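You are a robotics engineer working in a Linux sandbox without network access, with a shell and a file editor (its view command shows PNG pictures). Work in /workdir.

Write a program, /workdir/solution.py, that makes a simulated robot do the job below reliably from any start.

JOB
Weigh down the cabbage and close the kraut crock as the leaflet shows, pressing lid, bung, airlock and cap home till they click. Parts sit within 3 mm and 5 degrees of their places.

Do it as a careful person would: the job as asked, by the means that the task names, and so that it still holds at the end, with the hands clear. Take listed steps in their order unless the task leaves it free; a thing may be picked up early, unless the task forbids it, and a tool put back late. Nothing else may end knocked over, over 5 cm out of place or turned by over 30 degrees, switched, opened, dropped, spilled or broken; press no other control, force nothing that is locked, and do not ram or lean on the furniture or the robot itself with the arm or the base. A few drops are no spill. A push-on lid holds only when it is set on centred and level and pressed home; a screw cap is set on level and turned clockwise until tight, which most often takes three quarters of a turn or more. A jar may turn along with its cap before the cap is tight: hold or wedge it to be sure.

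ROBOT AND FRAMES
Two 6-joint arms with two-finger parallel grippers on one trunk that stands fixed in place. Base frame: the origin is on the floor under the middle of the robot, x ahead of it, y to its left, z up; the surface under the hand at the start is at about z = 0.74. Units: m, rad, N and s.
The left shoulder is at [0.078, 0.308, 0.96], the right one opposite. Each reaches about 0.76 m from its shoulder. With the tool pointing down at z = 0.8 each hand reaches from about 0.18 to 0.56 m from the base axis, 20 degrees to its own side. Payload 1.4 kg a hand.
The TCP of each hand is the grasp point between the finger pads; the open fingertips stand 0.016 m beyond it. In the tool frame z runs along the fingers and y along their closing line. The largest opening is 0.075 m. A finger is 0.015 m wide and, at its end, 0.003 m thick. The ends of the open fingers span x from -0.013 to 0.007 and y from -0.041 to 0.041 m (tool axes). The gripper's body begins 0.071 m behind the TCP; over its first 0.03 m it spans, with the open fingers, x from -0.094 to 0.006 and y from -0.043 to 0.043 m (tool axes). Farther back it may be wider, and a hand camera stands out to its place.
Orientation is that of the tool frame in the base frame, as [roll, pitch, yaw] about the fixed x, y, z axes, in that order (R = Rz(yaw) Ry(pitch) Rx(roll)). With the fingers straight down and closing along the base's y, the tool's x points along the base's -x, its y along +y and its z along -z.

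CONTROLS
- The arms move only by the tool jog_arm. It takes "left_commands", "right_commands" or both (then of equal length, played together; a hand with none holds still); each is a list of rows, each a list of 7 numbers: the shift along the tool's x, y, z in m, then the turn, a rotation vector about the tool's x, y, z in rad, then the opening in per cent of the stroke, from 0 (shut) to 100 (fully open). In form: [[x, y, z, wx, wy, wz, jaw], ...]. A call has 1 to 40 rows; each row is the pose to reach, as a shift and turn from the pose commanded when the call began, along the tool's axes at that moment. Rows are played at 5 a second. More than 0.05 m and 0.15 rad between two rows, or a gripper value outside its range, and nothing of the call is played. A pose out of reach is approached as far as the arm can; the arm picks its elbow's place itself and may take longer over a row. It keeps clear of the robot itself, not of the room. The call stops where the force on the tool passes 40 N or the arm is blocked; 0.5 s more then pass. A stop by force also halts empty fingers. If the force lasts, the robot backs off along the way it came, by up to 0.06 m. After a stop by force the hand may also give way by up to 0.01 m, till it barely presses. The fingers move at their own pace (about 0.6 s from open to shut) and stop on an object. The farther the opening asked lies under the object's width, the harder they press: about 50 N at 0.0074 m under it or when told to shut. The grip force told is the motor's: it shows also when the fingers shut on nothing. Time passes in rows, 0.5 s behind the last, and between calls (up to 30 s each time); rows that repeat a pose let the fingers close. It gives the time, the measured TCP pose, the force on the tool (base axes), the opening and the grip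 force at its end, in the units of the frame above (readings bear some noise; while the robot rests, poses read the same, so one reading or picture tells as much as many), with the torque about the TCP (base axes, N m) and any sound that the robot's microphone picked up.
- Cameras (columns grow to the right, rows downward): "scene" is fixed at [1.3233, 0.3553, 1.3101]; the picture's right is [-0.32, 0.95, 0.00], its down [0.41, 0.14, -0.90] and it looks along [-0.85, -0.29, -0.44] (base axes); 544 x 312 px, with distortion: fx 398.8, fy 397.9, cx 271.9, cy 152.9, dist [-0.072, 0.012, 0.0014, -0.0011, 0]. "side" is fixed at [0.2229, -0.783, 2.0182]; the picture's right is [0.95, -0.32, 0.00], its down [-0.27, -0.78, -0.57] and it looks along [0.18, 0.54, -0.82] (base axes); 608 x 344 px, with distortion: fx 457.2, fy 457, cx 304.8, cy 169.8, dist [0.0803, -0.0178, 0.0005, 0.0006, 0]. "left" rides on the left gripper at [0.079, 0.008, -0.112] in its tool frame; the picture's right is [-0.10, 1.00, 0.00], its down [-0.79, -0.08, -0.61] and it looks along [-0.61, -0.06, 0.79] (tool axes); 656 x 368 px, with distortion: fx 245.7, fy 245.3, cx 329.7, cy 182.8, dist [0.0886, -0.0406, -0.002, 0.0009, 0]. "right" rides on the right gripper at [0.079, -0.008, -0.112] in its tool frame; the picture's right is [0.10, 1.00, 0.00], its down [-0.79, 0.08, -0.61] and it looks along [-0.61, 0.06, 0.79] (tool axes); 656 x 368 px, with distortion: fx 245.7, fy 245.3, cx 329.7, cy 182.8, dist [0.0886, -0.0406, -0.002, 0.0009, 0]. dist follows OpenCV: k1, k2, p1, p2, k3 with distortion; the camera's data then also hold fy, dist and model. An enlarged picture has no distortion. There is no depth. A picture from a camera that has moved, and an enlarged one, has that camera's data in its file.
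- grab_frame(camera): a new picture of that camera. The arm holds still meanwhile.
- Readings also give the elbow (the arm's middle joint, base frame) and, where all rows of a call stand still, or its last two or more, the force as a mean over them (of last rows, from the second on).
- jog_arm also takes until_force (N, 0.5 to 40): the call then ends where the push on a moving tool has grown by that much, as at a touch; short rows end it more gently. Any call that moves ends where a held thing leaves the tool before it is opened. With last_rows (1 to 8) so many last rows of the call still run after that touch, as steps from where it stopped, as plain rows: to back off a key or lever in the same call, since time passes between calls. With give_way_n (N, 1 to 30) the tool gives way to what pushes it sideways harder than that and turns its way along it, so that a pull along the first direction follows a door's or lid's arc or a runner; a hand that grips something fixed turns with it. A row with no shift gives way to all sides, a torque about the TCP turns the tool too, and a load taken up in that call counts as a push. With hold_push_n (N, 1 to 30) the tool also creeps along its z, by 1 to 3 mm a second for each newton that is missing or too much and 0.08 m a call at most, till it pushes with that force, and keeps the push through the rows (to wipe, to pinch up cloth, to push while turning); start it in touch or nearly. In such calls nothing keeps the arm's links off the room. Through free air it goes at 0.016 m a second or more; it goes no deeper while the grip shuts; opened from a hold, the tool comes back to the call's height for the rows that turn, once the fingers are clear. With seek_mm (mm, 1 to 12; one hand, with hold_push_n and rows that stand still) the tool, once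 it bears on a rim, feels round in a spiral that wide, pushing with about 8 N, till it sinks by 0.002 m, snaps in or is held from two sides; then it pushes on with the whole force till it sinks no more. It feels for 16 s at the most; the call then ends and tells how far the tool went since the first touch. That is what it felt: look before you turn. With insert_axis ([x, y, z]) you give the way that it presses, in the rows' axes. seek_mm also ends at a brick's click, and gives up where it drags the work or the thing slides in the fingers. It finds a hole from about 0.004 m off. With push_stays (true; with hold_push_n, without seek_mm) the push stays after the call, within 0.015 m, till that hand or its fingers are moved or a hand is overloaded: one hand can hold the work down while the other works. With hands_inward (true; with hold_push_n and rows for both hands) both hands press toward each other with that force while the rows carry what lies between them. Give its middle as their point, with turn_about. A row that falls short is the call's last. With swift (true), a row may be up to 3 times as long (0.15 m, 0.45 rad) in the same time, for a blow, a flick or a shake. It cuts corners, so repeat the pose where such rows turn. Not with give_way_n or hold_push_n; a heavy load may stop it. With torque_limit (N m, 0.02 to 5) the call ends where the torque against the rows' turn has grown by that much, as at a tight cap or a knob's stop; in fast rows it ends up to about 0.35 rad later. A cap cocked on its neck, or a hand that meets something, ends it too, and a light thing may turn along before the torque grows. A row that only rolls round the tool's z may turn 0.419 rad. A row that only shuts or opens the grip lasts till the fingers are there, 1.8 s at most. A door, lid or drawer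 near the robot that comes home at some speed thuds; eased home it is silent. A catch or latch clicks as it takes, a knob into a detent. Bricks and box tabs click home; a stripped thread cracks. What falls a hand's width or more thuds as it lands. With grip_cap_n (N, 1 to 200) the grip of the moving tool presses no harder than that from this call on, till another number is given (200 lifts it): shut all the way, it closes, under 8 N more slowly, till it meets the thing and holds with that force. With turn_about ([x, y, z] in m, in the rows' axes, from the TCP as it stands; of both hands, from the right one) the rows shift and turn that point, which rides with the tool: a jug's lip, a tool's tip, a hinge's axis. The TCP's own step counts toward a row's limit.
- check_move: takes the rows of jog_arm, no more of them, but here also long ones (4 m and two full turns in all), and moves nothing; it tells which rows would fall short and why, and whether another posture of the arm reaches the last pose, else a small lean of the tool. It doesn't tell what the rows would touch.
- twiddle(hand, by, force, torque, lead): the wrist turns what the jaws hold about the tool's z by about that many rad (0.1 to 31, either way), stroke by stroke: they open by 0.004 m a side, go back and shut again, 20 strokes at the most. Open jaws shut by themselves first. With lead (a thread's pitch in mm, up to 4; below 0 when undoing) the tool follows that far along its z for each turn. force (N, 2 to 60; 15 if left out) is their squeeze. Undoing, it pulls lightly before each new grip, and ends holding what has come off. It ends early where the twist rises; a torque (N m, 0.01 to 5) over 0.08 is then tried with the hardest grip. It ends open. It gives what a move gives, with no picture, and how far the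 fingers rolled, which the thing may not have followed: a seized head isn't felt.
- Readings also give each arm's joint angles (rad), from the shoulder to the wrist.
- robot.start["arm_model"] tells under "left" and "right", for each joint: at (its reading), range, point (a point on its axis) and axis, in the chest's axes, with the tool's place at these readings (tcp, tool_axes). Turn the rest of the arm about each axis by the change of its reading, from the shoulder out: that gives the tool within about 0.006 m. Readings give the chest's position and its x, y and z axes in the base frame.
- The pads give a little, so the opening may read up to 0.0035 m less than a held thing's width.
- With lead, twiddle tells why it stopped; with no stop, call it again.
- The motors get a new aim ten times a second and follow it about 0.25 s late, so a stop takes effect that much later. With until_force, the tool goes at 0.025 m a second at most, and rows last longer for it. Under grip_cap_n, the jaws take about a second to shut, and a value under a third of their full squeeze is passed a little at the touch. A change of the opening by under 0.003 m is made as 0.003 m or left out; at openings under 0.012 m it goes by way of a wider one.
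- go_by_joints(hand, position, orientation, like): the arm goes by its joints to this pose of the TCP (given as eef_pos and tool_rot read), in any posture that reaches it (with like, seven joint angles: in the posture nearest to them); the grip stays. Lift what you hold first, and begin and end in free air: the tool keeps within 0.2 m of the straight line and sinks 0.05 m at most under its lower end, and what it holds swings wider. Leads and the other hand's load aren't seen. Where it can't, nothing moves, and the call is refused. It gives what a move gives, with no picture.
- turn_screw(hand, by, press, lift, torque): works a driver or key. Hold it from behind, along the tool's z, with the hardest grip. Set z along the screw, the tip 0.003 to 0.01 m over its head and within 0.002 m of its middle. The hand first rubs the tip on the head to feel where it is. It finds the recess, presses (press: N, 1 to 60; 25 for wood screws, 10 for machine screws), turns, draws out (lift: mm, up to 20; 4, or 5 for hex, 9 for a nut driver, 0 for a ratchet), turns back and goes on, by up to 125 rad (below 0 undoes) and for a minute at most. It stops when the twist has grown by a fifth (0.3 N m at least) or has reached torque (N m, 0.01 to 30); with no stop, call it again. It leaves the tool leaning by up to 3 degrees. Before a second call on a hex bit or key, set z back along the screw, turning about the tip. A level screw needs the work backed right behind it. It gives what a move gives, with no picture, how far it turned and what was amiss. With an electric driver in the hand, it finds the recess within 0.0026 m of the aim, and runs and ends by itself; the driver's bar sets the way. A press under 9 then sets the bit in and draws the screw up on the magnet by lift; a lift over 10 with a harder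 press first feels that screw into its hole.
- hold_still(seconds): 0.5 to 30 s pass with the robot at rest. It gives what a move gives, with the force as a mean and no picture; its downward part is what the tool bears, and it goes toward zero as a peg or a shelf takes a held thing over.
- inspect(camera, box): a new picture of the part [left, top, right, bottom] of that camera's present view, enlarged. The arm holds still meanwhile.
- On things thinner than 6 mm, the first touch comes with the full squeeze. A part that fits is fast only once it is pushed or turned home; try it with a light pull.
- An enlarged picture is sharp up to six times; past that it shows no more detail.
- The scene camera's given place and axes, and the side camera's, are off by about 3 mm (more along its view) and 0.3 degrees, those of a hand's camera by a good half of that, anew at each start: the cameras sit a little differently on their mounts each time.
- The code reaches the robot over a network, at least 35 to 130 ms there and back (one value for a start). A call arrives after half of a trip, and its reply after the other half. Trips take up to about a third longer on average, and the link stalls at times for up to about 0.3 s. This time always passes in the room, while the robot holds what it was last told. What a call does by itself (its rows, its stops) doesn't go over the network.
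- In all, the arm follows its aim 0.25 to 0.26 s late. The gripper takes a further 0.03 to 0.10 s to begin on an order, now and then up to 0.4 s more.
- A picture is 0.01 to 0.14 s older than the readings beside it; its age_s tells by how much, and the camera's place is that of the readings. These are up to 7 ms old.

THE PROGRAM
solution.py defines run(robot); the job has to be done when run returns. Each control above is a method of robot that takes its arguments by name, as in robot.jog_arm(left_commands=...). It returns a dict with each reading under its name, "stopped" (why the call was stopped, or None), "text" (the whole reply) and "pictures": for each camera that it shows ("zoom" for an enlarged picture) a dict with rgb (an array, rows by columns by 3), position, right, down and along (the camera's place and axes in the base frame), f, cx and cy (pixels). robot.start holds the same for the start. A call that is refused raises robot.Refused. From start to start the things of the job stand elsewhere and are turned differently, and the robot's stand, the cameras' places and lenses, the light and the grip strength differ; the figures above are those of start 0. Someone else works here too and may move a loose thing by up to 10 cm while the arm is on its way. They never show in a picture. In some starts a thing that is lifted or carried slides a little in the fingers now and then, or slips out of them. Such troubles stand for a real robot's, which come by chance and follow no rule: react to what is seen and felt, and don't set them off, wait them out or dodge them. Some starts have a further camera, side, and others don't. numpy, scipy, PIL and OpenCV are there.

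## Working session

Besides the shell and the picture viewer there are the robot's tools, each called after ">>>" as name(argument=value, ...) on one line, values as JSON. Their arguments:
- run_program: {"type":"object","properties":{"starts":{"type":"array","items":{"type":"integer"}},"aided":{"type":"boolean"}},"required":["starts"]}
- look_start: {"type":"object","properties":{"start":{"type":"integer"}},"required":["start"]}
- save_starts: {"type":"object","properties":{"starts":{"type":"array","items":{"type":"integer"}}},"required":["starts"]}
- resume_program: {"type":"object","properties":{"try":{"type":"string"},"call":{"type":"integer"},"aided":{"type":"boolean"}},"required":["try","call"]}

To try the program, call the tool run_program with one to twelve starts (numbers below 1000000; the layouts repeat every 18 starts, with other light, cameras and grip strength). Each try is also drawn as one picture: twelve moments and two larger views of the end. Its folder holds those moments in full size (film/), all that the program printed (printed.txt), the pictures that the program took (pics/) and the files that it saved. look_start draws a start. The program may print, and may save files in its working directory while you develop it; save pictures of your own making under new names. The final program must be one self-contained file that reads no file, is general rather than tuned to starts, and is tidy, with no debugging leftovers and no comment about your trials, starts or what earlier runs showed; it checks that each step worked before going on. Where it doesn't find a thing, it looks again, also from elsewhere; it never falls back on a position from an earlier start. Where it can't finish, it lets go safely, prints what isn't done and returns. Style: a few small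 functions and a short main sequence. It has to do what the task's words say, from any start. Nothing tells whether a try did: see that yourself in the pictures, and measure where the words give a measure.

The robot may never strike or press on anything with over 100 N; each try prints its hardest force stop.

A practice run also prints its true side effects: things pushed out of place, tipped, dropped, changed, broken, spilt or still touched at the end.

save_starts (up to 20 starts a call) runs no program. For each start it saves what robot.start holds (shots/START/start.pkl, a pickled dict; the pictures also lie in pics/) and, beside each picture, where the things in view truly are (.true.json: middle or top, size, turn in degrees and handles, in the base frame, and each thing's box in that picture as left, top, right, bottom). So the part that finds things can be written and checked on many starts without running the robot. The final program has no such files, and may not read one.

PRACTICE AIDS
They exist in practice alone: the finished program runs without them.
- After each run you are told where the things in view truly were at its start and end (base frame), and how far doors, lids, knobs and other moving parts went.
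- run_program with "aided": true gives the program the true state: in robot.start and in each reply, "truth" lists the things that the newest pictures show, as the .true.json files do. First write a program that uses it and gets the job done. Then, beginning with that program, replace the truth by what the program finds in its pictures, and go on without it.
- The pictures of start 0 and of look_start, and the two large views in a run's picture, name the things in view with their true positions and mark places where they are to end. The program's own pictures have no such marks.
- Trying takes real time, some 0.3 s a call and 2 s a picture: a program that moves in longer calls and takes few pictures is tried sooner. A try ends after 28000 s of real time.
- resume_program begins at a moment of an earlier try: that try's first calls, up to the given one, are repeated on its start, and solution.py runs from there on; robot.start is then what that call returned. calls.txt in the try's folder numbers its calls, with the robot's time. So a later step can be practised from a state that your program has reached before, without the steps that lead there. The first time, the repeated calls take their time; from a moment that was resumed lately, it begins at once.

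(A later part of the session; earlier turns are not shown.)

```bash
cd /workdir && cat dev/arm.py dev/parts.py dev/plan.py build.py
```

```text
from kin import *
from find import *


# ---------------------------------------------------------------- an arm with its camera

class Trouble(Exception):
    """A step didn't work."""


def enlarge(robot, camera, T, points):
    """Take a picture of that part of a camera's view which holds the points. T is the camera's pose."""
    whole = robot.start['pictures'][camera]
    size = np.array(whole['rgb'].shape[1::-1])
    local = carry(inv(T), points)
    pixels = np.clip(whole['f'] * local[:, :2] / local[:, 2:].clip(0.01) + (whole['cx'], whole['cy']), 0, size)
    half = np.clip(max((np.ptp(pixels, axis=0) + 16) / size), 1 / 6, 1) * size / 2
    middle = np.clip((pixels.min(0) + pixels.max(0)) / 2, half, size - half)
    frame = [int(x) for x in (*(middle - half), *(middle + half))]
    return robot.inspect(camera=camera, box=frame)['pictures']['zoom']


class Arm:
    """Moves and looks in true poses. The readings differ from them by errors that the arm learns."""

    def __init__(self, robot, side, kit):
        self.robot, self.side, self.kit = robot, side, kit
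        self.base = np.add(robot.start['chest position'], [*robot.start['arm_model'][side]['point'][0][:2], 0])
        self.errors = np.zeros(9)                  # of the six joints and of the base's place
        self.jaw, self.load, self.grip, self.clicked = 100, None, None, False
        self.note(robot.start)
        self.aim = self.reading
        self.told_mount = self.mount = inv(self.reading) @ View(robot.start['pictures'][side]).T

    def note(self, reply):
        turn = Rotation.from_euler('xyz', reply[self.side + '_tool_rot']).as_matrix()
        self.reading, self.gap = pose(reply[self.side + '_eef_pos'], turn), reply[self.side + '_finger_gap']
        self.clicked |= any(sound in reply.get('heard', '') for sound in ('snap', 'click'))
        return reply

    def corrected(self, reading, errors):
        return forward(self.base + errors[6:], inverse(self.base, reading)[0] + errors[:6])

    @property
    def pose(self):
        return self.corrected(self.reading, self.errors)

    @property
    def held(self):
        return self.pose @ inv(self.grip)

    def holds(self):
        return bool(self.load) and self.gap > 0.6 * self.load.width * MM

    def joints(self, T):
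        return inverse(self.base + self.errors[6:], T)[0] - self.errors[:6]

    def margin(self, T):
        q, margin = inverse(self.base + self.errors[6:], T)
        return min(margin, inverse(self.base, forward(self.base, q - self.errors[:6]))[1])

    def within_reach(self, T):
        """The pose, drawn toward the shoulder and bent at the joints as far as it takes to reach it."""
        for by in np.arange(0, 0.2, 0.005):
            q = self.joints(pose(toward(bearing(self.base - T[:3, 3]), by)) @ T)
            if q[2] > ELBOW_BEND + 0.2:
                break
        return self.corrected(forward(self.base, q.clip(LOW + 0.06, HIGH - 0.06)), self.errors)

    def clearance(self, T):
        """The room that the hand and its load have at this pose, to the parts and to the arm's own shoulder."""
        points = carry(T, hand_points(self.gap))
        if self.load:
            points = np.vstack([points, carry(T @ inv(self.grip), self.load.shape.edges[::3, 0])])
        return min(clearance(points, self.others(self.load)), norm(points - self.base, axis=1).min() - 0.04)

    def others(self, part):
        return [other for other in self.kit if other.pose is not None and other is not part]

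    def jog(self, shifts, **options):
        rows = [[*S[:3, 3].tolist(), *turn_of(S).tolist(), self.jaw] for S in shifts]
        return self.note(self.robot.jog_arm(**{self.side + '_commands': rows}, **options))

    def follow(self, path, step=0.035, onward=False):
        """Move through the poses, by at most a step a row. Onward from the last aim, no lag is made up for."""
        way = [self.aim if onward else self.reading]
        for T in path:
            way += between(way[-1], forward(self.base, self.joints(T)), step, 0.13)
        start, way, self.aim = way[0], way[1:] + way[-1:], way[-1]
        for first in range(0, len(way), 36):
            rows = between(start, way[first], 0.045, 0.14) + way[first + 1:first + 36]
            reply = self.jog([inv(start) @ T for T in rows[:40]])
            start = self.reading
            if reply['stopped'] or norm((self.reading - rows[-1])[:3, 3]) > 0.04:
                raise Trouble(f"the {self.side} arm {reply['stopped'] or 'fell short'}")

    def settle(self, goal, within=1.2):
        """Go to a pose, and correct by the readings till the soft joints leave the tool within so many mm of it."""
        self.follow([goal], step=0.01)
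        for _ in range(5):
            miss = (self.pose - goal)[:3, 3]
            if norm(miss * (1, 1, 0.7)) < within * MM:
                break
            self.follow([pose(0.3 * miss) @ goal])
        log(' settle', _, (self.pose - goal)[:3, 3] / MM)

    def press(self, most):
        """Press straight down, harder and harder till it clicks or the force (N) is reached, and ease off."""
        start = aim = self.aim
        for force in (*np.arange(5, most + 1, 3), 0):
            if self.clicked and force:
                continue
            new = loaded(self.base, start, force)
            reply = self.jog([inv(aim) @ T for T in between(aim, new, 0.015, 0.08) + [new] * 2])
            aim = self.reading if reply['stopped'] else new
            log(' press', force, reply[self.side + '_contact_force'], (self.reading - start)[:3, 3] / MM, turn_of(self.reading @ inv(start)) / DEG, self.gap / MM, reply.get('heard', ''), reply['stopped'] or '')
            if reply['stopped']:
                break

    def travel(self, goal):
        """Go up, across and down to the goal, high enough to pass over everything."""
        start = self.pose
        for height in np.arange(min(start[2, 3], goal[2, 3]), 1.2, 0.02):
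            up, down = ([self.within_reach(raised(T, max(height - T[2, 3], 0) * k / 3)) for k in (1, 2, 3)]
                        for T in (start, goal))
            first, last = self.joints(up[-1]), self.joints(down[-1])
            across = [self.corrected(forward(self.base, q), self.errors)
                      for q in np.linspace(first, last, int(abs(last - first).max() / 0.1) + 2)]
            if min(map(self.clearance, across)) > 0.025:
                break
        path = [T for T, U in zip(up + across + down[::-1], [start] + up + across + down[::-1]) if norm(T - U) > MM]
        self.follow(path + [goal])

    def face(self, point, heading, dip, distance):
        """Bring the camera to look at the point, as near to the given way as can be. Tell if it went."""
        def cost(option):
            return abs(option[0]) + abs(option[1]) + 0.7 * abs(option[2]) + 250 * option[3]
        options = product(range(-75, 76, 15), (0, -10, -20, 10), (0, -15, 15, -30, 30), (0, 0.04, 0.08, 0.14, 0.22))
        for turn, steeper, aside, farther in sorted(options, key=cost):
            down = dip + steeper * DEG
            eye = point - (distance + farther) * (toward(heading + turn * DEG, np.cos(down)) - np.sin(down) * UP)
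            T = aimed(heading + (turn + aside) * DEG, 69 * DEG - down, eye) @ pose(-self.mount[:3, 3])
            if T[2, 3] > TABLE + 0.11 and self.margin(T) > 0.15 and self.clearance(T) > 0.055:
                self.travel(T)
                return True
        return False

    def look(self, points):
        """Take a picture of the points with the hand's camera."""
        view = View(enlarge(self.robot, self.side, self.pose @ self.mount, points))
        self.reading = view.T @ inv(self.told_mount)
        view.T, view.blockers = self.pose @ self.mount, [fingers(self.gap).at(self.pose)]
        return view

    def park(self):
        """Draw the hand back to its own side."""
        crock = self.kit[0].pose
        outward = (0 if crock is None else self.bearing_to(crock[:3, 3])) + np.sign(self.base[1]) * 70 * DEG
        rest = aimed(outward, 10 * DEG, self.base + toward(outward, 0.28) + 0.07 * UP)
        if apart(self.pose, rest) > 0.02:
            self.travel(rest)
        self.jaw = 0 if self.load else 100

    def set_jaw(self, gap, **options):
        """Open or shut the fingers to a gap (m)."""
        self.jaw = float(np.clip(gap / 0.075 * 100, 0, 100))
        self.jog([pose()] * 2, **options)

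    def bearing_to(self, point):
        return bearing(point - self.base)
from geo import *


# ---------------------------------------------------------------- the kit

@dataclass(eq=False)
class Part:
    """One part of the kit. Measures are in mm, from the middle of the part's foot."""
    name: str
    shape: Shape
    tint: tuple           # log(red / green) and log(blue / green)
    columns: list         # inner radius, outer radius and height of the room that it takes
    width: float = 0      # between the fingers
    tips: float = 0       # height of the fingertips when it is gripped
    mouth: float = 0      # height in the crock at which it starts to enter its place
    seat: float = 0       # height in the crock at which it is home
    socket: Shape = None  # what it is lined up with, in the crock's frame
    clicks: bool = False
    handle: float = 0     # how far to the side of its middle it is gripped
    pose: object = None
    origin: object = None  # where it last stood on the table
    fitted: bool = False
    tries: int = 0

    @property
    def radius(self):
        return self.columns[0][1]

    @property
    def top(self):
        return self.shape.edges[:, 0, 2].max() / MM

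    @property
    def fall(self):
        """How far above its seat the fingers have to let go, if its place is too narrow for them."""
        return max(self.mouth + 3 - self.tips - self.seat, 0) if self.name == 'bell' else 0

    @property
    def solid(self):
        return self.shape.at(self.pose)


def make_kit():
    """The crock and its parts, in the leaflet's order."""
    half_moon = np.vstack([arc(61, 1.9, 178.1, 31), arc(12, 170.4, 9.6, 7)])
    stone = (prism((half_moon, 0), (half_moon, 18))
             + prism((box(-20, 20, 27.5, 39.5), 18), (box(-20, 20, 27.5, 39.5), 32), (box(-18, 18, 29.5, 37.5), 34)))
    crock = lathe((0, 0), (68, 0), (76, 12), (76, 158), (74, 160), (68, 160), (66, 158), (66, 105), (0, 105))
    plate = lathe((0, 0), (62, 0), (63, 1), (63, 3), (62, 4), (8, 4), (8, 34), (7, 36), (0, 36))
    lid = lathe((0, 0), (65, 0), (65, 9), (78, 9), (78, 14), (76, 16), (21, 16), (21, 36), (12, 36), (12, 0))
    bung = lathe((0, 0), (10, 0), (11.5, 3), (11.5, 14), (16, 14), (16, 28), (6.2, 28), (6.2, 0))
    glass = lathe((0, 0), (3.9, 0), (5, 3), (5, 22), (18, 22), (18, 78), (16, 78), (16, 25), (5, 25), clear=True)
    cup = glass + lathe((0, 25), (5, 25), (5, 61), (4.2, 62), (0, 62))
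    bell = lathe((0, 0), (11.5, 0), (11.5, 45), (10, 47), (0, 47))
    cap = lathe((0, 0), (21.5, 0), (21.5, 13.5), (20.3, 15.5), (0, 15.5))
    boss, hole = lid.at(pose(0.151 * UP)), bung.at(pose(0.173 * UP))
    airlock = hole + glass.at(pose(0.179 * UP))
    return [Part('crock', crock, (0.35, -0.42), [(66, 76, 160)], fitted=True),
            Part('plate', plate, (-0.33, -0.57), [(0, 63, 4), (0, 8, 36)], 16, 12, 160, 105, crock),
            Part('stone', stone, (0.11, -0.24), [(0, 61, 16)], 12, 22, 160, 109, crock, handle=33.5),
            Part('stone', stone, (0.11, -0.24), [(0, 61, 16)], 12, 22, 160, 109, crock, handle=33.5),
            Part('lid', lid, (0.02, -0.06), [(0, 78, 14), (0, 21, 36)], 42, 19, 160, 151, crock, clicks=True),
            Part('bung', bung, (0.6, -0.24), [(0, 16, 28)], 32, 17, 187, 173, boss, clicks=True),
            Part('cup', cup, (0.0, -0.1), [(0, 18, 78)], 36, 34, 201, 179, hole, clicks=True),
            Part('bell', bell, (0.1, -0.9), [(0, 11.5, 47)], 23, 35, 257, 204, airlock),
            Part('cap', cap, (-0.37, 0.2), [(0, 21.5, 15.5)], 43, 4, 257, 246, airlock, clicks=True)]


def clearance(points, parts, floor=TRAY):
    """The distance from the points to the floor or to the nearest of the parts."""
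    least = points[:, 2].min() - floor
    for part in parts:
        x, y, z = carry(inv(part.pose), points).T / MM
        radius = np.hypot(x, y)
        for inner, outer, top in part.columns:
            least = min(least, np.max([inner - radius, radius - outer, z - top], 0).min() * MM)
    return least
from arm import *


# ---------------------------------------------------------------- planning

@dataclass
class Hold:
    """A way for an arm to hold a part that stands at a place."""
    arm: Arm
    place: np.ndarray
    grip: np.ndarray      # the tool's pose in the part's frame
    width: float
    cost: float


def grip_on(part, tilt, turn):
    """The tool's pose in the part's frame, with the part's handle between the pads."""
    height = part.tips * MM + 0.016 * np.cos(tilt) + 0.007 * np.sin(tilt)
    return aimed(turn, tilt, (0, part.handle * MM, height) - toward(turn, 0.002 + 0.004 * np.sin(tilt)))


def holds(arm, part, places, rise):
    """The best hold at one of the places for each kind of grip. The hand has to be able to rise from it."""
    best = {}
    for place, tilt, turn in product(places, range(0, 71, 5), range(0, 360, 90) if part.handle else range(-90, 91, 10)):
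        if not part.handle:
            place = spin(2, arm.bearing_to(place[:3, 3]) + turn * DEG, place[:3, 3])
        kind = tilt, turn if part.handle else 0
        grip, width = grip_on(part, *np.multiply(kind, DEG)), 0.04 if kind[1] % 180 else part.width * MM
        tool = place @ grip
        margin = min(arm.margin(tool), arm.margin(raised(tool, rise)))
        if margin > 0.08:
            others = arm.others(part) + [replace(part, pose=place)]
            room = clearance(carry(tool, hand_points(width + 0.006)), others, min(place[2, 3], TRAY))
            hides_socket = place[2, 3] > TABLE + 0.14 and tilt < 40
            cost = (tilt / 60 + abs(arm.joints(tool)[4]) + 0.2 / (margin - 0.05) + 0.004 / max(room, 0.5 * MM)
                    + (width > part.width * MM) + 2.5 * hides_socket)
            if room > 0 and cost < getattr(best.get(kind), 'cost', np.inf):
                best[kind] = Hold(arm, place, grip, width, cost)
    return best


def cheapest(takes, puts):
    """The best pair of holds with the same grip, and its cost."""
    return min(((takes[k].cost + puts[k].cost, takes[k], puts[k]) for k in takes if k in puts),
               key=lambda move: move[0], default=(np.inf, None, None))


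def plan(arms, part, goals):
    """Give the holds for taking the part and for putting it at a goal, or else on the table for a new grip."""
    takes = [holds(arm, part, [part.pose], 0.05) for arm in arms]
    puts = [holds(arm, part, goals, (part.mouth - part.seat - part.fall + 6) * MM) for arm in arms]
    moves = list(map(cheapest, takes, puts))
    if min(move[0] for move in moves) > 8 and part.name != 'cup':
        crock = arms[0].kit[0].pose[:3, 3]
        for yaw in np.arange(0, 360, 20 if part.handle else 360) * DEG:
            spot = spin(2, yaw, crock - toward(bearing(crock), 0.2)) @ pose((0, -part.handle * MM, 0))
            rests = [holds(arm, part, [spot], 0.05) for arm in arms]
            onward = min(move[0] for move in map(cheapest, rests, puts))
            moves += [(cost + onward, take, put) for cost, take, put in map(cheapest, takes, rests)]
    cost, take, put = min(moves, key=lambda move: move[0])
    if cost == np.inf:
        raise Trouble(f'no arm can bring the {part.name} to its place')
    log('plan', part.name, take.arm.side, np.arccos(-take.grip[2, 2]) / DEG, take.width, cost, put.place[:3, 3] / MM)
    return take, put
"""python3 build.py dev|final|resume RUN CALL : joins dev/*.py into solution.py"""
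import re, sys, ast
mode = sys.argv[1]
text = open('/workdir/dev/head.txt').read()
for name in 'geo parts find kin arm calib plan job'.split():
    s = open(f'/workdir/dev/{name}.py').read()
    s = re.sub(r'^from (geo|parts|find|kin|arm|calib|plan) import \*\n', '', s, flags=re.M)
    text += ('' if name == 'geo' else '\n\n') + s.lstrip('\n')
if mode == 'final':
    drop = set()
    for node in ast.walk(ast.parse(text)):
        if isinstance(node, ast.Expr) and isinstance(node.value, ast.Call) and getattr(node.value.func, 'id', '') in ('log', 'show', 'checkpoint', 'watch'):
            drop |= set(range(node.lineno, node.end_lineno + 1))
    text = ''.join(l for i, l in enumerate(text.splitlines(True), 1) if i not in drop and '#dev' not in l)
    ast.parse(text)
    assert not re.search(r'(?<![\w.])(log|show|checkpoint|watch)\(', text.replace('log(red', '').replace('log(blue', ''))
else:
    text += '''

import sys, types, builtins, traceback
sys.path.insert(0, '/workdir/dev')
import devlog
builtins.GEO = types.SimpleNamespace(contour=contour)
job_run = run
def run(robot):
    robot = devlog.Counted(robot)
'''
    if mode == 'dev':
        text += '    job_run(robot)\n'
    else:
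        d, call = sys.argv[2], sys.argv[3]
        text += f'''    import truth
    kit = make_kit()
    arms = devlog.restore(robot, kit, Arm, '/workdir/runs/{d}/cp_{call}.pkl', truth.start({int(d.split('start')[1])}))
    kit[0].fitted = True
    try:
        {sys.argv[4] if sys.argv[4:] else 'pass'}
        assemble(arms)
    except Trouble as e: print('stopped', e)
    for arm in arms: withdraw(arm)
'''
open('/workdir/solution.py', 'w').write(text)
print(len(text.splitlines()), 'lines')
```

```bash
cd /workdir && cat dev/geo.py dev/find.py dev/calib.py
```

```text
from copy import copy
from dataclasses import dataclass, replace
from functools import lru_cache
from itertools import product

import cv2
import numpy as np
from numpy.linalg import inv, norm
from scipy.optimize import least_squares
from scipy.spatial.transform import Rotation

MM, DEG = 1e-3, np.pi / 180
UP = np.array([0.0, 0.0, 1.0])
TABLE, TRAY = 0.74, 0.744


# ---------------------------------------------------------------- poses

def pose(position=(0, 0, 0), turn=np.eye(3)):
    """Make a 4x4 pose from a position and a rotation matrix or vector."""
    T = np.eye(4)
    T[:3, :3] = turn if np.ndim(turn) == 2 else Rotation.from_rotvec(turn).as_matrix()
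    T[:3, 3] = position
    return T


def spin(axis, angle, position=(0, 0, 0)):
    """Make a pose that is turned about the x, y or z axis (0, 1, 2)."""
    T = pose(position)
    i, j = (axis + 1) % 3, (axis + 2) % 3
    T[i, i] = T[j, j] = np.cos(angle)
    T[j, i], T[i, j] = np.sin(angle), -np.sin(angle)
    return T


def carry(T, points):
    return np.asarray(points) @ T[:3, :3].T + T[:3, 3]


def raised(T, height):
    return pose(height * UP) @ T


def between(A, B, step, turn):
    """Give poses from A to B, without A, that are at most a step (m) and a turn (rad) apart."""
    shift, axis = (B - A)[:3, 3], turn_of(inv(A) @ B)
    count = int(max(norm(shift) / step, norm(axis) / turn)) + 1
    return [pose(shift * k / count) @ A @ pose(turn=axis * k / count) for k in range(1, count + 1)]


def turn_of(T):
    return Rotation.from_matrix(T[:3, :3]).as_rotvec()


def bearing(v):
    return np.arctan2(v[1], v[0])


def upright(T):
    return spin(2, bearing(T[:3, 0]), T[:3, 3])


def apart(A, B):
    """The level distance between two poses."""
    return norm((A - B)[:2, 3])


def on_table(T):
    return T[2, 3] < TABLE + 0.05


def toward(angle, length=1.0):
    return length * np.array([np.cos(angle), np.sin(angle), 0])


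def unit(v):
    return v / (norm(v, axis=-1, keepdims=True) + 1e-12)


# ---------------------------------------------------------------- shapes

class Shape:
    """A solid as triangles, and as edges with the normals of the two faces that meet there."""

    def __init__(self, triangles, edges):
        self.triangles, self.edges = triangles, edges

    def __add__(self, other):
        return Shape(np.vstack([self.triangles, other.triangles]), np.vstack([self.edges, other.edges]))

    def at(self, T):
        ends, normals = self.edges[:, :2], self.edges[:, 2:]
        return Shape(carry(T, self.triangles), np.hstack([carry(T, ends), normals @ T[:3, :3].T]))


def loft(rings, clear=False):
    """Skin anticlockwise rings of points (mm), listed from the underside round to the top."""
    a = np.array(rings, float) * MM
    b = np.roll(a, -1, 1)
    normal = unit(np.cross(b[1:] - a[:-1], a[1:] - b[:-1]))
    triangles = np.vstack([np.stack([a[:-1], b[:-1], b[1:]], 2), np.stack([a[:-1], b[1:], a[1:]], 2)])
    edges = np.vstack([np.stack([a[1:-1], b[1:-1], normal[:-1], normal[1:]], 2),
                       np.stack([a[:-1], a[1:], np.roll(normal, 1, 1), normal], 2)])
    return Shape(triangles.reshape(-1, 3, 3)[:0 if clear else None], edges.reshape(-1, 4, 3))


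def arc(radius, first, last, count):
    angle = np.linspace(first, last, count) * DEG
    return radius * np.c_[np.cos(angle), np.sin(angle)]


def around(T, radius, low, high):
    """Points on an upright cylinder (mm) round a pose."""
    ring = arc(radius, 0, 315, 8)
    return carry(T, np.vstack([np.c_[ring, np.full(8, z)] for z in (low, high)]) * MM)


def box(x0, x1, y0, y1):
    return [(x0, y0), (x1, y0), (x1, y1), (x0, y1)]


def lathe(*profile, clear=False):
    """A round body from (radius, height) pairs in mm."""
    return loft([np.c_[arc(r, 0, 354, 60), np.full(60, z)] for r, z in profile], clear)


def prism(*levels):
    """A body with flat ends from (outline, height) pairs in mm."""
    rings = [np.c_[outline, np.full(len(outline), z)] for outline, z in levels]
    return loft([0 * rings[0] + rings[0].mean(0), *rings, 0 * rings[-1] + rings[-1].mean(0)])


def fingers(gap):
    """Both fingers in the tool's frame."""
    finger = prism((box(-59, 8, 2, 22), -57.6), (box(-33, 8, 0, 6), -14.6), (box(-5.5, 8, 0, 2.3), 13.4))
    other = Shape(finger.triangles[:, ::-1] * [1, -1, 1], finger.edges * [1, -1, 1])
    return finger.at(pose((0, gap / 2, 0))) + other.at(pose((0, -gap / 2, 0)))


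# ---------------------------------------------------------------- seeing

class View:
    """A picture with its camera's pose, and the things that are known to stand in the way."""

    def __init__(self, picture, blockers=()):
        axes = np.c_[picture['right'], picture['down'], picture['along']]
        self.T = pose(picture['position'], Rotation.from_matrix(axes).as_matrix())
        self.f, self.centre = picture['f'], np.array([picture['cx'], picture['cy']]) - 0.5
        self.rgb, self.size = picture['rgb'], np.array(picture['rgb'].shape[1::-1])
        self.blockers = list(blockers)
        self.smooth = cv2.GaussianBlur(self.rgb.astype(np.float32), (0, 0), 0.7) + 20
        tone = np.log(self.smooth)
        self.tint = tone[..., ::2] - tone[..., 1:2]
        dy, dx = np.gradient(tone, axis=(0, 1))
        tensor = np.dstack([(dx * dx - dy * dy).sum(2), (2 * dx * dy).sum(2), (dx * dx + dy * dy).sum(2)])
        tensor = cv2.GaussianBlur(tensor, (0, 0), 1.2)
        self.grain = cv2.GaussianBlur(tensor[..., :2] / (tensor[..., 2:] + 0.03 ** 2), (0, 0), 1)

    def project(self, points):
        return self.centre + self.f * carry(inv(self.T), points)[..., :2] / self.depth(points)[..., None]

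    def depth(self, points):
        return np.maximum((points - self.T[:3, 3]) @ self.T[:3, 2], MM)

    def normals(self, points, directions):
        return unit(self.project(points + 1e-4 * directions) - self.project(points))[:, ::-1] * [1, -1]

    def shows(self, points, *shapes):
        """Tell which points lie in the picture and behind neither a blocker nor one of the shapes."""
        pixels = self.project(points)
        seen = np.all((pixels > 2) & (pixels < self.size - 3), -1)
        for shape in (*shapes, *self.blockers):
            seen[seen] = ~hidden(points[seen], self.T[:3, 3], shape.triangles)
        return seen


def sample(image, pixels):
    if not len(pixels):
        return np.zeros((*pixels.shape[:-1], image.shape[2]))
    flat = pixels.reshape(len(pixels), -1, 2).astype(np.float32)
    values = cv2.remap(image, flat, None, cv2.INTER_LINEAR, borderMode=cv2.BORDER_REPLICATE)
    return values.reshape(*pixels.shape[:-1], -1)


def hidden(points, eye, triangles):
    """Tell which points lie behind one of the triangles."""
    a, b, c = (triangles - eye).transpose(1, 0, 2)
    volume = np.sum(a * np.cross(c, b), 1)
    a, b, c, volume = (x[volume > 1e-13] for x in (a, b, c, volume))
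    rays = points - eye - 0.7 * MM * unit(points - eye)
    u, v, w = rays @ np.cross(b, a).T, rays @ np.cross(c, b).T, rays @ np.cross(a, c).T
    return np.any((u >= 0) & (v >= 0) & (w >= 0) & (u + v + w > volume), 1)


def contour(shape, view, count=500):
    """Give points, their normals in the picture and weights along the shape's visible edges."""
    start, end, left, right = shape.edges.transpose(1, 0, 2)
    facing = [np.sum(n * (view.T[:3, 3] - start), 1) > 0 for n in (left, right)]
    outline = facing[0] != facing[1]
    keep = outline | (np.sum(left * right, 1) < 0.85) & (facing[0] | (len(shape.triangles) < len(start) / 2))
    start, step, weight = start[keep], (end - start)[keep], np.where(outline, 1.0, 0.5)[keep]
    ends = [np.clip(view.project(p), -50, view.size + 50) for p in (start, start + step)]
    marks = np.r_[0, np.cumsum(norm(ends[1] - ends[0], axis=1))]
    where = np.interp(np.arange(0.5, marks[-1], max(marks[-1] / count, 2)), marks, np.arange(len(marks)))
    i = where.astype(int)
    points = start[i] + (where - i)[:, None] * step[i]
    seen = view.shows(points, shape)
    return points[seen], view.normals(points[seen], unit(step[i][seen])), weight[i][seen]


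def agreement(view, pixels, normals, weights):
    """Score sets of pixels by how well the picture has edges there that run the right way."""
    doubled = np.c_[normals[:, 0] ** 2 - normals[:, 1] ** 2, 2 * normals[:, 0] * normals[:, 1]]
    inside = np.all((pixels > 0) & (pixels < view.size), -1)
    return (np.sum(sample(view.grain, pixels) * doubled, -1) * inside) @ weights / weights.sum()


def edges_near(view, pixels, normals, reach):
    """Give the offset (px) and the clearness (0 to 1) of the picture's edges along each normal."""
    across, along = np.arange(-reach - 2, reach + 3), np.array([-3, -1, 1, 3])
    colour = sample(view.smooth, pixels[:, None, None] + across[:, None, None] * normals[:, None, None]
                    + along[:, None] * normals[:, None, None, ::-1] * [1, -1])
    colour /= colour.mean((1, 2), keepdims=True)
    slope = norm((colour[:, 2:] - colour[:, :-2]).mean(2), axis=-1)
    strength = np.maximum(slope - norm(colour[:, 1:-1, 3] - colour[:, 1:-1, 0], axis=-1) / 3, 0)
    before, here, after = slope[:, :-2], slope[:, 1:-1], slope[:, 2:]
    peak = (here > before) & (here >= after)
    offset = across[2:-2] + 0.5 * peak * (after - before) / np.maximum(2 * here - before - after, 1e-6)
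    return offset, peak * strength[:, 1:-1] ** 2 / (strength[:, 1:-1] ** 2 + 0.05 ** 2)


def edge_terms(shape, T, view, width):
    """Give, for points on the shape's edges, how they move with its pose, and the picture's edges near them."""
    points, normals, weights = contour(shape.at(T), view)
    pixels = view.project(points)
    slope = np.c_[view.f * normals, -np.sum(normals * (pixels - view.centre), 1)] @ view.T[:3, :3].T
    J = np.c_[slope, np.cross(points - T[:3, 3], slope)] / view.depth(points)[:, None]
    return J, weights, *edges_near(view, pixels, normals, int(2.5 * width) + 2)


def refine(shape, T, views, guess, spread):
    """Move the pose till the shape's edges lie on those in the views. Give it, and the share of edges that match.

    The pose is drawn toward the guess by the spread: m along and rad about the base's axes."""
    quality = 0.0
    for width in (7, 5, 3.5, 2.5, 1.7, 1.2):
        J, weights, offset, clear = map(np.concatenate, zip(*[edge_terms(shape, T, view, width) for view in views]))
        if len(J) < 15:
            return T, 0.0
        moved, step = np.r_[(T - guess)[:3, 3], turn_of(T @ inv(guess))], np.zeros(6)
        for _ in range(10):
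            vote = clear * np.exp(-0.5 * ((offset - (J @ step)[:, None]) / width) ** 2)
            total = vote.sum(1) + 1e-9
            w = weights * total / (total + 0.3) / (8 * width ** 2)
            step = np.linalg.solve(J.T @ (w[:, None] * J) + np.diag(spread ** -2),
                                   J.T @ (w * (vote * offset).sum(1) / total) - moved / spread ** 2)
        T = pose(T[:3, 3] + step[:3], pose(turn=step[3:])[:3, :3] @ T[:3, :3])
        quality = np.average(vote.max(1), weights=weights)
    return T, quality


def spread(level, height, tilt, yaw=None):
    """How far a pose may lie from its guess, given in mm and degrees."""
    return np.array([level * MM, level * MM, height * MM, tilt * DEG, tilt * DEG, (yaw or tilt) * DEG])


def grid(reach, count):
    return np.dstack(np.meshgrid(*[np.linspace(-reach, reach, count)] * 2)).reshape(-1, 2)


def measure(shape, guess, view, spread, reach):
    """Slide the shape over the picture by up to reach (m) and refine the likeliest places. Give the best."""
    points, normals, weights = contour(shape.at(guess), view, 250)
    if len(points) < 15:
        return guess, 0.0
    scale = view.f / np.median(view.depth(points))
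    shifts = grid(reach, min(int(reach * scale / 1.5) + 2, 70))
    score = agreement(view, view.project(points) + scale * shifts[:, None], normals, weights)
    fits = []
    for _ in range(3):
        best = shifts[np.argmax(score)]
        fits.append(refine(shape, pose(view.T[:3, :2] @ best) @ guess, [view], guess, spread))
        score[norm(shifts - best, axis=1) * scale < 7] = -1
    return max(fits, key=lambda fit: fit[1])


def best_fit(shape, guesses, views, spread, reach):
    """Measure from one guess after another till the shape fits well. A later fit has to be clearly better."""
    best = guesses[0], -1.0
    for guess in guesses:
        fit = refine(shape, measure(shape, guess, views[0], spread, reach)[0], views, guess, spread)
        if fit[1] > best[1] + 0.05:
            best = fit
        if best[1] > 0.65:
            break
    return best
from parts import *


# ---------------------------------------------------------------- finding

def off_colour(part, T, view):
    """How far the colour that the view has at this pose lies from the part's."""
    solid = part.shape.at(T)
    a, b, c = solid.triangles.transpose(1, 0, 2)
    area = np.sum(np.cross(b - a, c - a) * (view.T[:3, 3] - a), 1).clip(0).cumsum()
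    points = (a + b + c)[np.searchsorted(area, np.linspace(0.01, 0.99, 60) * area[-1])] / 3
    points = points[view.shows(points, solid)]
    return norm(np.median(sample(view.tint, view.project(points)), 0) - part.tint) if len(points) else 1.0


def rating(part, T, quality, view):
    """How well a fit looks like the part, in outline and colour."""
    return quality - max(off_colour(part, T, view) - 0.25, 0)


def search(part, view, middle, reach):
    """Look for the part standing within reach (m) of the middle. Give rated poses, the best first."""
    tile, count = (0.12, 36) if part.radius > 50 else (0.06, 25)
    offsets = np.pad(grid(tile / 2, count), [(0, 0), (0, 1)])
    centres = middle + np.pad(grid(reach, round(2 * reach / tile) + 1), [(0, 0), (0, 1)])
    guesses = []
    for centre in centres:
        if view.shows(around(pose(centre), part.radius, 0, 30)).mean() > 0.3:
            for yaw in np.arange(0, 360, 15 if part.name == 'stone' else 360) * DEG:
                points, normals, weights = contour(part.shape.at(spin(2, yaw, centre)), view, 80)
                if len(points) >= 15:
                    score = agreement(view, view.project(points + offsets[:, None]), normals, weights)
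                    guesses.append((score.max(), spin(2, yaw, centre + offsets[score.argmax()])))
    fits = []
    while guesses and len(fits) < 8:
        _, guess = max(guesses, key=lambda entry: entry[0])
        guesses = [entry for entry in guesses if apart(entry[1], guess) > 0.01]
        T, quality = refine(part.shape, guess, [view], guess, spread(10, 3, 1, 10))
        in_view = view.shows(carry(T, part.shape.edges[:, 0])).mean()
        fits.append((T, rating(part, T, quality * min(in_view / 0.7, 1), view)))
    return sorted(fits, key=lambda fit: -fit[1])
from arm import *


# ---------------------------------------------------------------- getting to know the room

def spot_crock(look, kit, middle, reach):
    """Search for the crock, with its lid if that is on, by a camera's look. Give its pose and a view, or None."""
    crock, lid = kit[0], kit[4]
    if lid.pose is not None and not on_table(lid.pose):
        crock = replace(crock, shape=crock.shape + lid.shape.at(pose(lid.seat * MM * UP)))
    for T, rated in search(crock, look(around(pose(middle), reach / MM + 200, 0, 500)), middle, reach):
        if rated > 0.45:
            view = look(around(T, 110, -20, 180))
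            T, quality = measure(crock.shape, upright(T), view, spread(30, 8, 0.5), 0.02)
            log('spot', T[:3, 3] / MM, rated, quality, off_colour(crock, T, view))
            if rating(crock, T, quality, view) > 0.5:
                view.T = raised(view.T, TABLE - T[2, 3])
                return pose([*T[:2, 3], TABLE]), view
    return None


def find_crock(arms):
    """Find the crock with a fixed camera, if need be with the arms drawn aside. Give its pose and a view."""
    robot = arms[0].robot
    cameras = {name: View(picture).T for name, picture in robot.start['pictures'].items()}
    for _ in range(2):
        for name in (name for name in ('scene', 'side') if name in cameras):
            found = spot_crock(lambda points: View(enlarge(robot, name, cameras[name], points)),
                               arms[0].kit, np.array([0.45, 0, TABLE]), 0.54)
            if found:
                return found
        for arm in arms:
            arm.park()
    raise Trouble('the crock was not found')


def move_stack(kit, shift):
    for part in kit:
        if part.pose is not None and (part.fitted or not on_table(part.pose)):
            part.pose = pose(shift) @ part.pose


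def track_crock(arms):
    """See with a hand's camera where the crock stands now."""
    kit, foot = arms[0].kit, arms[0].kit[0].pose[:3, 3].copy()
    for arm in sorted(arms, key=lambda arm: norm(arm.base - foot)):
        arm.face(foot + 0.1 * UP, arm.bearing_to(foot), 40 * DEG, 0.4)
        found = spot_crock(arm.look, kit, foot, 0.12)
        arm.park()
        if found:
            log('crock shift', (found[0][:3, 3] - foot) / MM)
            return move_stack(kit, (found[0][:3, 3] - foot) * (apart(found[0], kit[0].pose) > 0.012))
    raise Trouble('the crock was not found')


def find_fingers(arm):
    """Learn where the camera sits, from where it sees the open fingers."""
    view = arm.look(carry(arm.pose, fingers(arm.gap).edges[:, 0].clip((-0.03, -1, -0.02), 1)))
    view.T, view.blockers = arm.mount, []
    T, quality = measure(fingers(arm.gap), pose(), view, spread(3, 3, 0.1), 0.006)
    log('fingers', arm.side, T[:3, 3] / MM, quality)
    if quality > 0.25:
        arm.mount = inv(T) @ arm.mount


def learn_errors(arm, sightings, crock):
    """Fit the arm's errors to pairs of a reading and the crock's pose as seen from the tool. Give the usual misfit."""
    def misfit(errors):
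        seen = [inv(crock.pose) @ arm.corrected(reading, errors) @ T for reading, T in sightings]
        gaps = [np.r_[(carry(T, 0.14 * UP) - 0.14 * UP) / MM, T[:2, 2] / (0.3 * DEG)] for T in seen]
        return np.r_[np.ravel(gaps), errors / np.repeat([0.02, 0.1, 0.03], 3)]
    fit = least_squares(misfit, arm.errors, loss='soft_l1', x_scale=0.01)
    arm.errors = fit.x
    log(' misfits', abs(fit.fun[:-9]).reshape(-1, 5).max(1)) if len(sightings) == 7 else 0  #dev
    return np.median(abs(fit.fun[:-9]).reshape(-1, 5).max(1))


def calibrate(arm, crock):
    """Look at the crock from several sides and learn the arm's errors. Give the views."""
    middle, outward = carry(crock.pose, 0.11 * UP), np.sign(arm.base[1])
    sightings, views, misfit = [], [], np.inf
    for turn, dip, distance in ((0, 45, 0.35), (0, 25, 0.3), (-30, 30, 0.3), (-75, 15, 0.3), (-35, 60, 0.3),
                                (10, 60, 0.3), (35, 35, 0.3)):
        if not arm.face(middle, arm.bearing_to(middle) + outward * turn * DEG, dip * DEG, distance):
            continue
        doubt = 60 if not sightings else 30 if len(sightings) < 4 else 15
        view = arm.look(around(crock.pose, 76 + doubt, -doubt, 160 + doubt))
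        rolls = [view.T @ spin(2, roll * DEG) @ inv(view.T) for roll in ((0,) if sightings else (0, -5, 5))]
        T, quality = max((measure(crock.shape, roll @ crock.pose, view, spread(doubt, doubt, doubt / 10), doubt * MM)
                          for roll in rolls), key=lambda fit: fit[1])
        if quality < 0.65: log('crock', arm.side, (T - crock.pose)[:3, 3] / MM, T[:2, 2] / DEG, quality)  #dev
        show(view, crock.shape.at(T))
        if quality > 0.45:
            sightings.append((arm.reading, inv(arm.pose) @ T))
            views.append(view)
            misfit = learn_errors(arm, sightings, crock)
    log('errors', arm.errors[:6] / DEG, arm.errors[6:] / MM, len(sightings), misfit)
    if len(sightings) < 3 or misfit > 4:
        raise Trouble(f'the {arm.side} arm did not see the crock well')
    for view, (reading, _) in zip(views, sightings):
        view.T = arm.corrected(reading, arm.errors) @ arm.mount
        view.blockers = [fingers(arm.gap).at(view.T @ inv(arm.mount))]
    return views


def label_scores(crock, views):
    """Tell for each degree round the crock how well the views fit a pale label whose middle is there."""
    outward = np.array([toward(angle) for angle in np.arange(360) * DEG])
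    wall = 0.076 * outward + np.array([62, 64, 79, 81, 49, 54, 89, 94])[:, None, None] * MM * UP
    paleness, weight = np.zeros(360), np.full(360, 1e-6)
    for view in views:
        rows = carry(refine(crock.shape, crock.pose, [view], crock.pose, spread(2, 2, 0.3))[0], wall)
        blue = np.log(sample(view.smooth, view.project(rows))[..., 2])
        facing = np.sum(outward * unit(view.T[:3, 3] - rows[2]), 1).clip(0)
        seen = view.shows(rows[[4, 7]]).all(0) * np.clip(facing - 0.1, 0, 1) ** 2
        paleness += seen * np.clip((blue[:4].mean(0) - blue[4:].mean(0)) / (0.1 + 0.4 * facing), 0, 1)
        weight += seen
    evidence = (paleness - 0.5 * weight) / (weight + 0.02)
    return sum(np.roll(evidence, shift) for shift in range(-33, 34))


def find_label(arms, crock, views):
    """Give the yaw of a line that runs along the crock's label. If too little of it shows, look farther round."""
    middle, scores = carry(crock.pose, 0.08 * UP), label_scores(crock, views)
    for arm in arms:
        log('label', np.argmax(scores) + 90, scores.max())
        heading = arm.bearing_to(middle) - np.sign(arm.base[1]) * 105 * DEG
        if scores.max() < 2.5 and arm.face(middle, heading, 30 * DEG, 0.22):
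            views.append(arm.look(around(crock.pose, 90, -15, 175)))
            arm.park()
            scores = label_scores(crock, views)
    log('label', np.argmax(scores) + 90, scores.max())
    import pickle; pickle.dump((crock.pose, [dict(T=v.T, f=v.f, centre=v.centre, blockers=[], info={}, jpg=cv2.imencode('.jpg', v.rgb)[1]) for v in views]), open('label.pkl', 'wb'))  #dev
    if scores.max() < 0.5:
        print('The label was not seen. It is taken to be on the side of the crock that no camera reaches.')
    return (np.argmax(scores) + 90) * DEG


def handle_of(part, T):
    return pose(carry(T, (0, part.handle * MM, 0)))


def assign(sightings):
    """Give each part its best sighting that doesn't stand where another part does. Give their ratings."""
    ratings = {}
    for rated, T, part in sorted(sightings, key=lambda sighting: -sighting[0]):
        if part not in ratings and all(
                min(apart(T, other.pose), apart(handle_of(part, T), handle_of(other, other.pose)))
                > 0.8 * max(part.radius, other.radius) * MM for other in ratings):
            part.pose, ratings[part] = upright(T), rated
    return ratings


def survey(arms, missing):
    """Look over the table beside and before the crock, and again from elsewhere till the parts are surely found."""
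    crock, doubtful = arms[0].kit[0], missing
    for part in missing:
        part.pose = None
    sightings = [(1, part.pose, part) for part in arms[0].kit if part.pose is not None and not part.fitted]
    for turn, dip, ahead in ((0, 50, -0.03), (30, 40, 0), (-25, 55, -0.1), (0, 45, 0.08)):
        for offset in ((ahead, 0.28), (ahead, -0.28), (-0.12, 0)):
            point = carry(spin(2, bearing(crock.pose[:3, 3]), crock.pose[:3, 3]), (*offset, TRAY - TABLE))
            arm = min(arms, key=lambda arm: norm(arm.base - point))
            arm.face(point, arm.bearing_to(point) + np.sign(offset[1]) * turn * DEG, dip * DEG, 0.35)
            view = arm.look(around(pose(point), 230, 0, 80))
            view.blockers += [crock.solid]
            sought = {part.name: part for part in doubtful}
            fits = {name: search(part, view, point, 0.24) for name, part in sought.items()}
            sightings += [(rated, T, part) for part in missing for T, rated in fits.get(part.name, []) if rated > 0.45]
            ratings = assign(sightings)
            doubtful = [part for part in missing if ratings.get(part, 0) < 0.55]
            show(view, *[part.solid for part in arms[0].kit if part.pose is not None and not part.fitted])
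            log('survey', *[f'{part.name} {ratings[part]:.2f} {part.pose[:3, 3] / MM}' for part in missing if part in ratings])
            if not doubtful:
                return
    if any(part.pose is None for part in missing):
        raise Trouble('not found: ' + ', '.join(part.name for part in missing if part.pose is None))
```

```bash
cd /workdir && python3 build.py dev && cat tmp/brief.py && ls runs | tail -15
```

```text
1217 lines
import sys,re,glob
for d in sys.argv[1:]:
    print('==',d)
    for l in open(d+'/log.txt'):
        if not re.search(r'\]\s+(lower|settle|checkpoint)',l): print(l.rstrip()[:190])
    print(open(d+'/printed.txt').read()[-1500:])
040_start20033
040_start87
040_start89
041_start30006
041_start30008
041_start30011
041_start30012
041_start30013
041_start30014
041_start30015
041_start30017
041_start30019
041_start30020
041_start30021
041_start30023
```

>>> run_program(starts=[30008,30013,30020])

```text
start 30008: the program ran to its end; ended at 644 s after 432 calls; force stops 0; side effects: none; picture: runs/042_start30008/film.png
truly, at the start (base frame, m): kraut crock middle [0.556, 0.025, 0.82], turned 87.0 degrees; brine plate middle [0.675, 0.315, 0.762], turned -90.0 degrees; stone weight middle [0.52, 0.401, 0.761], turned 0.0 degrees; stone weight middle [0.52, 0.291, 0.761], turned 0.0 degrees; airlock bell middle [0.54, -0.3, 0.767], turned -90.0 degrees; crock lid middle [0.67, -0.225, 0.762], turned -90.0 degrees; bung middle [0.54, -0.16, 0.758], turned -90.0 degrees; airlock cup middle [0.53, -0.23, 0.783], turned -90.0 degrees; dust cap middle [0.585, -0.355, 0.752], turned -90.0 degrees; crock weights tray middle [0.605, 0.355, 0.747], turned -90.0 degrees
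truly, at the end (base frame, m): kraut crock middle [0.556, 0.025, 0.82], turned 87.0 degrees; brine plate middle [0.556, 0.024, 0.863], turned -120.0 degrees; stone weight middle [0.587, 0.023, 0.866], turned -91.0 degrees; stone weight middle [0.526, 0.026, 0.866], turned 87.0 degrees; airlock bell middle [0.555, 0.024, 0.968], turned -54.0 degrees; crock lid middle [0.556, 0.025, 0.909], turned -83.0 degrees; bung middle [0.556, 0.024, 0.927], turned -73.0 degrees; airlock cup middle [0.556, 0.024, 0.958], turned -76.0 degrees; dust cap middle [0.555, 0.024, 0.994], turned -46.0 degrees
Looking again, as the left arm stopped in row 5 (left hand): the held thing left the tool; the commanded pose is now the measured one.
The crock is weighed down and closed.

start 30013: the program ran to its end; ended at 525 s after 330 calls; force stops 0; side effects: none; picture: runs/042_start30013/film.png
truly, at the start (base frame, m): kraut crock middle [0.336, 0.447, 0.82], turned 0.0 degrees; brine plate middle [0.219, 0.665, 0.762], turned -45.0 degrees; stone weight middle [0.049, 0.616, 0.761], turned 45.0 degrees; stone weight middle [0.127, 0.538, 0.761], turned 45.0 degrees; airlock bell middle [0.559, 0.134, 0.767], turned -45.0 degrees; crock lid middle [0.598, 0.279, 0.762], turned -45.0 degrees; bung middle [0.46, 0.233, 0.758], turned -45.0 degrees; airlock cup middle [0.502, 0.177, 0.783], turned -45.0 degrees; dust cap middle [0.629, 0.127, 0.752], turned -45.0 degrees; crock weights tray middle [0.141, 0.643, 0.747], turned -45.0 degrees
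truly, at the end (base frame, m): kraut crock middle [0.336, 0.447, 0.82], turned 0.0 degrees; brine plate middle [0.335, 0.448, 0.863], turned -85.0 degrees; stone weight middle [0.336, 0.479, 0.866], turned 0.0 degrees; stone weight middle [0.336, 0.418, 0.866], turned 179.0 degrees; airlock bell middle [0.336, 0.447, 0.968], turned 0.0 degrees; crock lid middle [0.336, 0.447, 0.909], turned -15.0 degrees; bung middle [0.336, 0.447, 0.927], turned -7.0 degrees; airlock cup middle [0.336, 0.447, 0.958], turned -3.0 degrees; dust cap middle [0.336, 0.447, 0.994], turned -1.0 degrees; crock weights tray middle [0.141, 0.643, 0.747], turned -45.0 degrees
The crock is weighed down and closed.

start 30020: the program ran to its end; ended at 550 s after 388 calls; force stops 0; side effects: none; picture: runs/042_start30020/film.png
truly, at the start (base frame, m): kraut crock middle [0.608, 0.06, 0.82], turned 44.0 degrees; brine plate middle [0.675, 0.315, 0.762], turned -90.0 degrees; stone weight middle [0.52, 0.401, 0.761], turned 0.0 degrees; stone weight middle [0.52, 0.291, 0.761], turned 0.0 degrees; airlock bell middle [0.54, -0.3, 0.767], turned -90.0 degrees; crock lid middle [0.67, -0.225, 0.762], turned -90.0 degrees; bung middle [0.54, -0.16, 0.758], turned -90.0 degrees; airlock cup middle [0.53, -0.23, 0.783], turned -90.0 degrees; dust cap middle [0.585, -0.355, 0.752], turned -90.0 degrees; crock weights tray middle [0.605, 0.355, 0.747], turned -90.0 degrees
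truly, at the end (base frame, m): kraut crock middle [0.608, 0.06, 0.82], turned 44.0 degrees; brine plate middle [0.609, 0.06, 0.863], turned -115.0 degrees; stone weight middle [0.628, 0.037, 0.866], turned -135.0 degrees; stone weight middle [0.587, 0.083, 0.866], turned 44.0 degrees; airlock bell middle [0.609, 0.06, 0.968], turned -54.0 degrees; crock lid middle [0.608, 0.06, 0.909], turned -13.0 degrees; bung middle [0.608, 0.06, 0.927], turned -70.0 degrees; airlock cup middle [0.608, 0.06, 0.958], turned -72.0 degrees; dust cap middle [0.609, 0.06, 0.994], turned -27.0 degrees
The crock is weighed down and closed.
```

```bash
cd /workdir && python3 tmp/brief.py runs/042_start30008 | grep -nE "plan|sight|grip|TROUBLE|placed|heard|snap|click" | cut -c1-170 | tail -60
```

```text
14:[39] plan plate left 45.0 0.016 5.4 [559.6  21.9 845. ]
15:[42] sight plate [2.8 2.6 1.1] [ 0.5 -0.  -0.3] 0.820 0.018
16:[44] sight plate [0.6 0.3 0.3] [ 0.6 -0.1  0.7] 0.772 0.017
17:[48] grip plate 14.9 [-0.  -0.2  0.4]
18:[50] sight plate [-0.1 -0.2  0.3] [ 0.5 -0.1 -0.2] 0.839 0.070
42:[80] placed plate [ 0.8 -0.5 -0. ] [ 0.   0.1 -0. ]
43:[80] plan stone left 30.0 0.040 7.3 [559.7  21.6 849.7]
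44:[82] sight stone [-1.9 -1.7  0.6] [ 0.3 -0.   0.7] 0.719 0.032
45:[84] sight stone [ 0.3 -0.5  0.4] [ 0.4  0.1 -0.1] 0.741 0.022
46:[87] grip stone 39.3 [-0.5 -0.4 -1.2]
47:[88] TROUBLE the left arm stopped in row 5 (left hand): the held thing left the tool; the commanded pose is now the measured one
52:[109] plan stone left 30.0 0.040 7.3 [559.7  21.6 849.7]
53:[112] sight stone [-2.1 -1.2  0.5] [0.3 0.  0.8] 0.718 0.035
54:[114] sight stone [ 0.4 -1.2  0.2] [ 0.4  0.  -0.2] 0.723 0.023
55:[118] grip stone 39.3 [ 0.3  0.7 -0.6]
56:[120] sight stone [ 0.1 -1.3 -0.8] [ 0.8 -0.4  1.2] 0.675 0.080
83:[160] placed stone [ 1.5  1.6 -0. ] [ 0.3 -0.5  0.6]
84:[160] plan stone right 45.0 0.012 7.5 [560.7  23.1 849.9]
85:[163] sight stone [ 0.  -3.6 -0.1] [-0.4  0.3 -0.1] 0.855 0.173
86:[165] sight stone [-0.5 -0.5 -0.4] [-0.1 -0.1  0.3] 0.846 0.182
87:[169] grip stone 11.2 [-0.3 -1.1 -0.1]
88:[171] sight stone [-0.2  1.1 -0.5] [ 0.  -0.3 -0.5] 0.708 0.088
115:[206] placed stone [-1.5  0.1 -0. ] [0.1 0.7 0. ]
116:[206] plan stone left 45.0 0.040 7.4 [562.9  26.5 849.9]
117:[209] sight stone [-3.   2.8  1.2] [-0.1 -0.1 -2.4] 0.590 0.052
118:[211] sight stone [ 0.3 -1.1 -0.1] [ 0.  -0.1  0.3] 0.602 0.064
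119:[215] grip stone 39.3 [ 0.3 -0.1 -0.5]
120:[217] sight stone [-0.1  0.3  0.5] [0.2 0.3 0.2] 0.668 0.062
144:[248] placed stone [ 0.8  0.1 -0. ] [-0.9  0.1  1.6]
147:[249] placed stone [ 0.4  0.  -0. ] [ 0.2 -0.6  0.3]
148:[249] plan lid right 40.0 0.042 6.0 [560.7  23.3 891.9]
149:[252] sight lid [ 1.8 -1.4 -0.8] [-0.1 -0.1 -0.2] 0.769 0.095
150:[254] sight lid [ 0.2  3.2 -0.2] [-0.2 -0.2  0. ] 0.781 0.097
151:[259] grip lid 41.3 [-0.1 -0.5 -0.4]
152:[261] sight lid [ 0.3 -0.1  0.3] [-0.2  0.1  0.2] 0.803 0.101
165:[276]  press 14 [0.4, 1.8, 16.7] [-3.9 -1.4 -7.8] [-0.3  0.6  0.3] 41.3 snap
167:[279] plan bung right 50.0 0.032 5.4 [559.9  20.4 913.9]
168:[282] sight bung [ 2.4 -0.1 -1.2] [-0.   0.1  0. ] 0.788 0.102
169:[284] sight bung [-0.2  0.6 -0.7] [-0.1  0.  -0.2] 0.787 0.116
170:[287] grip bung 26.4 [ 0.2  0.7 -0.1]
171:[289] sight bung [-3.6 -0.1 -2.6] [ 0.6 -2.4  0.3] 0.571 0.372
193:[313]  press 17 [3.2, 2.0, 17.4] [ -4.8  -3.4 -13.8] [-0.9  0.9  0.1] 30.0 snap
195:[316] plan cup right 50.0 0.036 5.4 [558.3  22.6 919.3]
196:[319] sight cup [-0.4 -2.2  1.4] [-0.2  0.3  0.5] 0.651 0.135
197:[321] sight cup [-0.4  0.3 -1.5] [-0.3  0.4  0.8] 0.619 0.143
198:[324] grip cup 35.0 [-0.4  0.6  0. ]
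199:[326] sight cup [-4.   1.3  0.9] [ 1.2 -0.2 -0.1] 0.629 0.147
222:[354]  press 20 [7.3, 3.1, 19.2] [ -6.3  -1.6 -18.9] [-0.9  2.1 -0.4] 34.3 snap
224:[357] plan bell right 55.0 0.023 5.6 [558.4  22.  965.6]
225:[360] sight bell [-0.4 -2.5 -1.6] [-0.3  0.2  1.4] 0.907 0.344
226:[362] sight bell [-0.3  0.5 -0.8] [-0.3  0.1 -0.4] 0.905 0.267
227:[365] grip bell 22.1 [-0.6  0.5  0.6]
228:[367] sight bell [-1.4  1.  -0. ] [-0.  -0.5 -0.2] 0.869 0.486
252:[400] placed bell [-1.5  0.5  0.1] [-0.5 -1.3 -1.3]
253:[400] plan cap right 50.0 0.043 5.6 [561.   19.6 987.1]
254:[403] sight cap [-0.3 -2.7 -2.5] [-0.3  0.5 -0.7] 0.893 0.381
255:[405] sight cap [-0.4 -0.1 -0.8] [-0.3  0.4  0.2] 0.873 0.335
256:[408] grip cap 41.9 [ 0.5  0.7 -0.5]
257:[410] sight cap [-0.3  1.1  0.9] [-0.4  0.2 -0.2] 0.941 0.353
269:[425]  press 11 [0.8, 1.6, 13.5] [-2.1 -2.  -7.4] [-0.5  0.3  0.2] 41.6 snap
```

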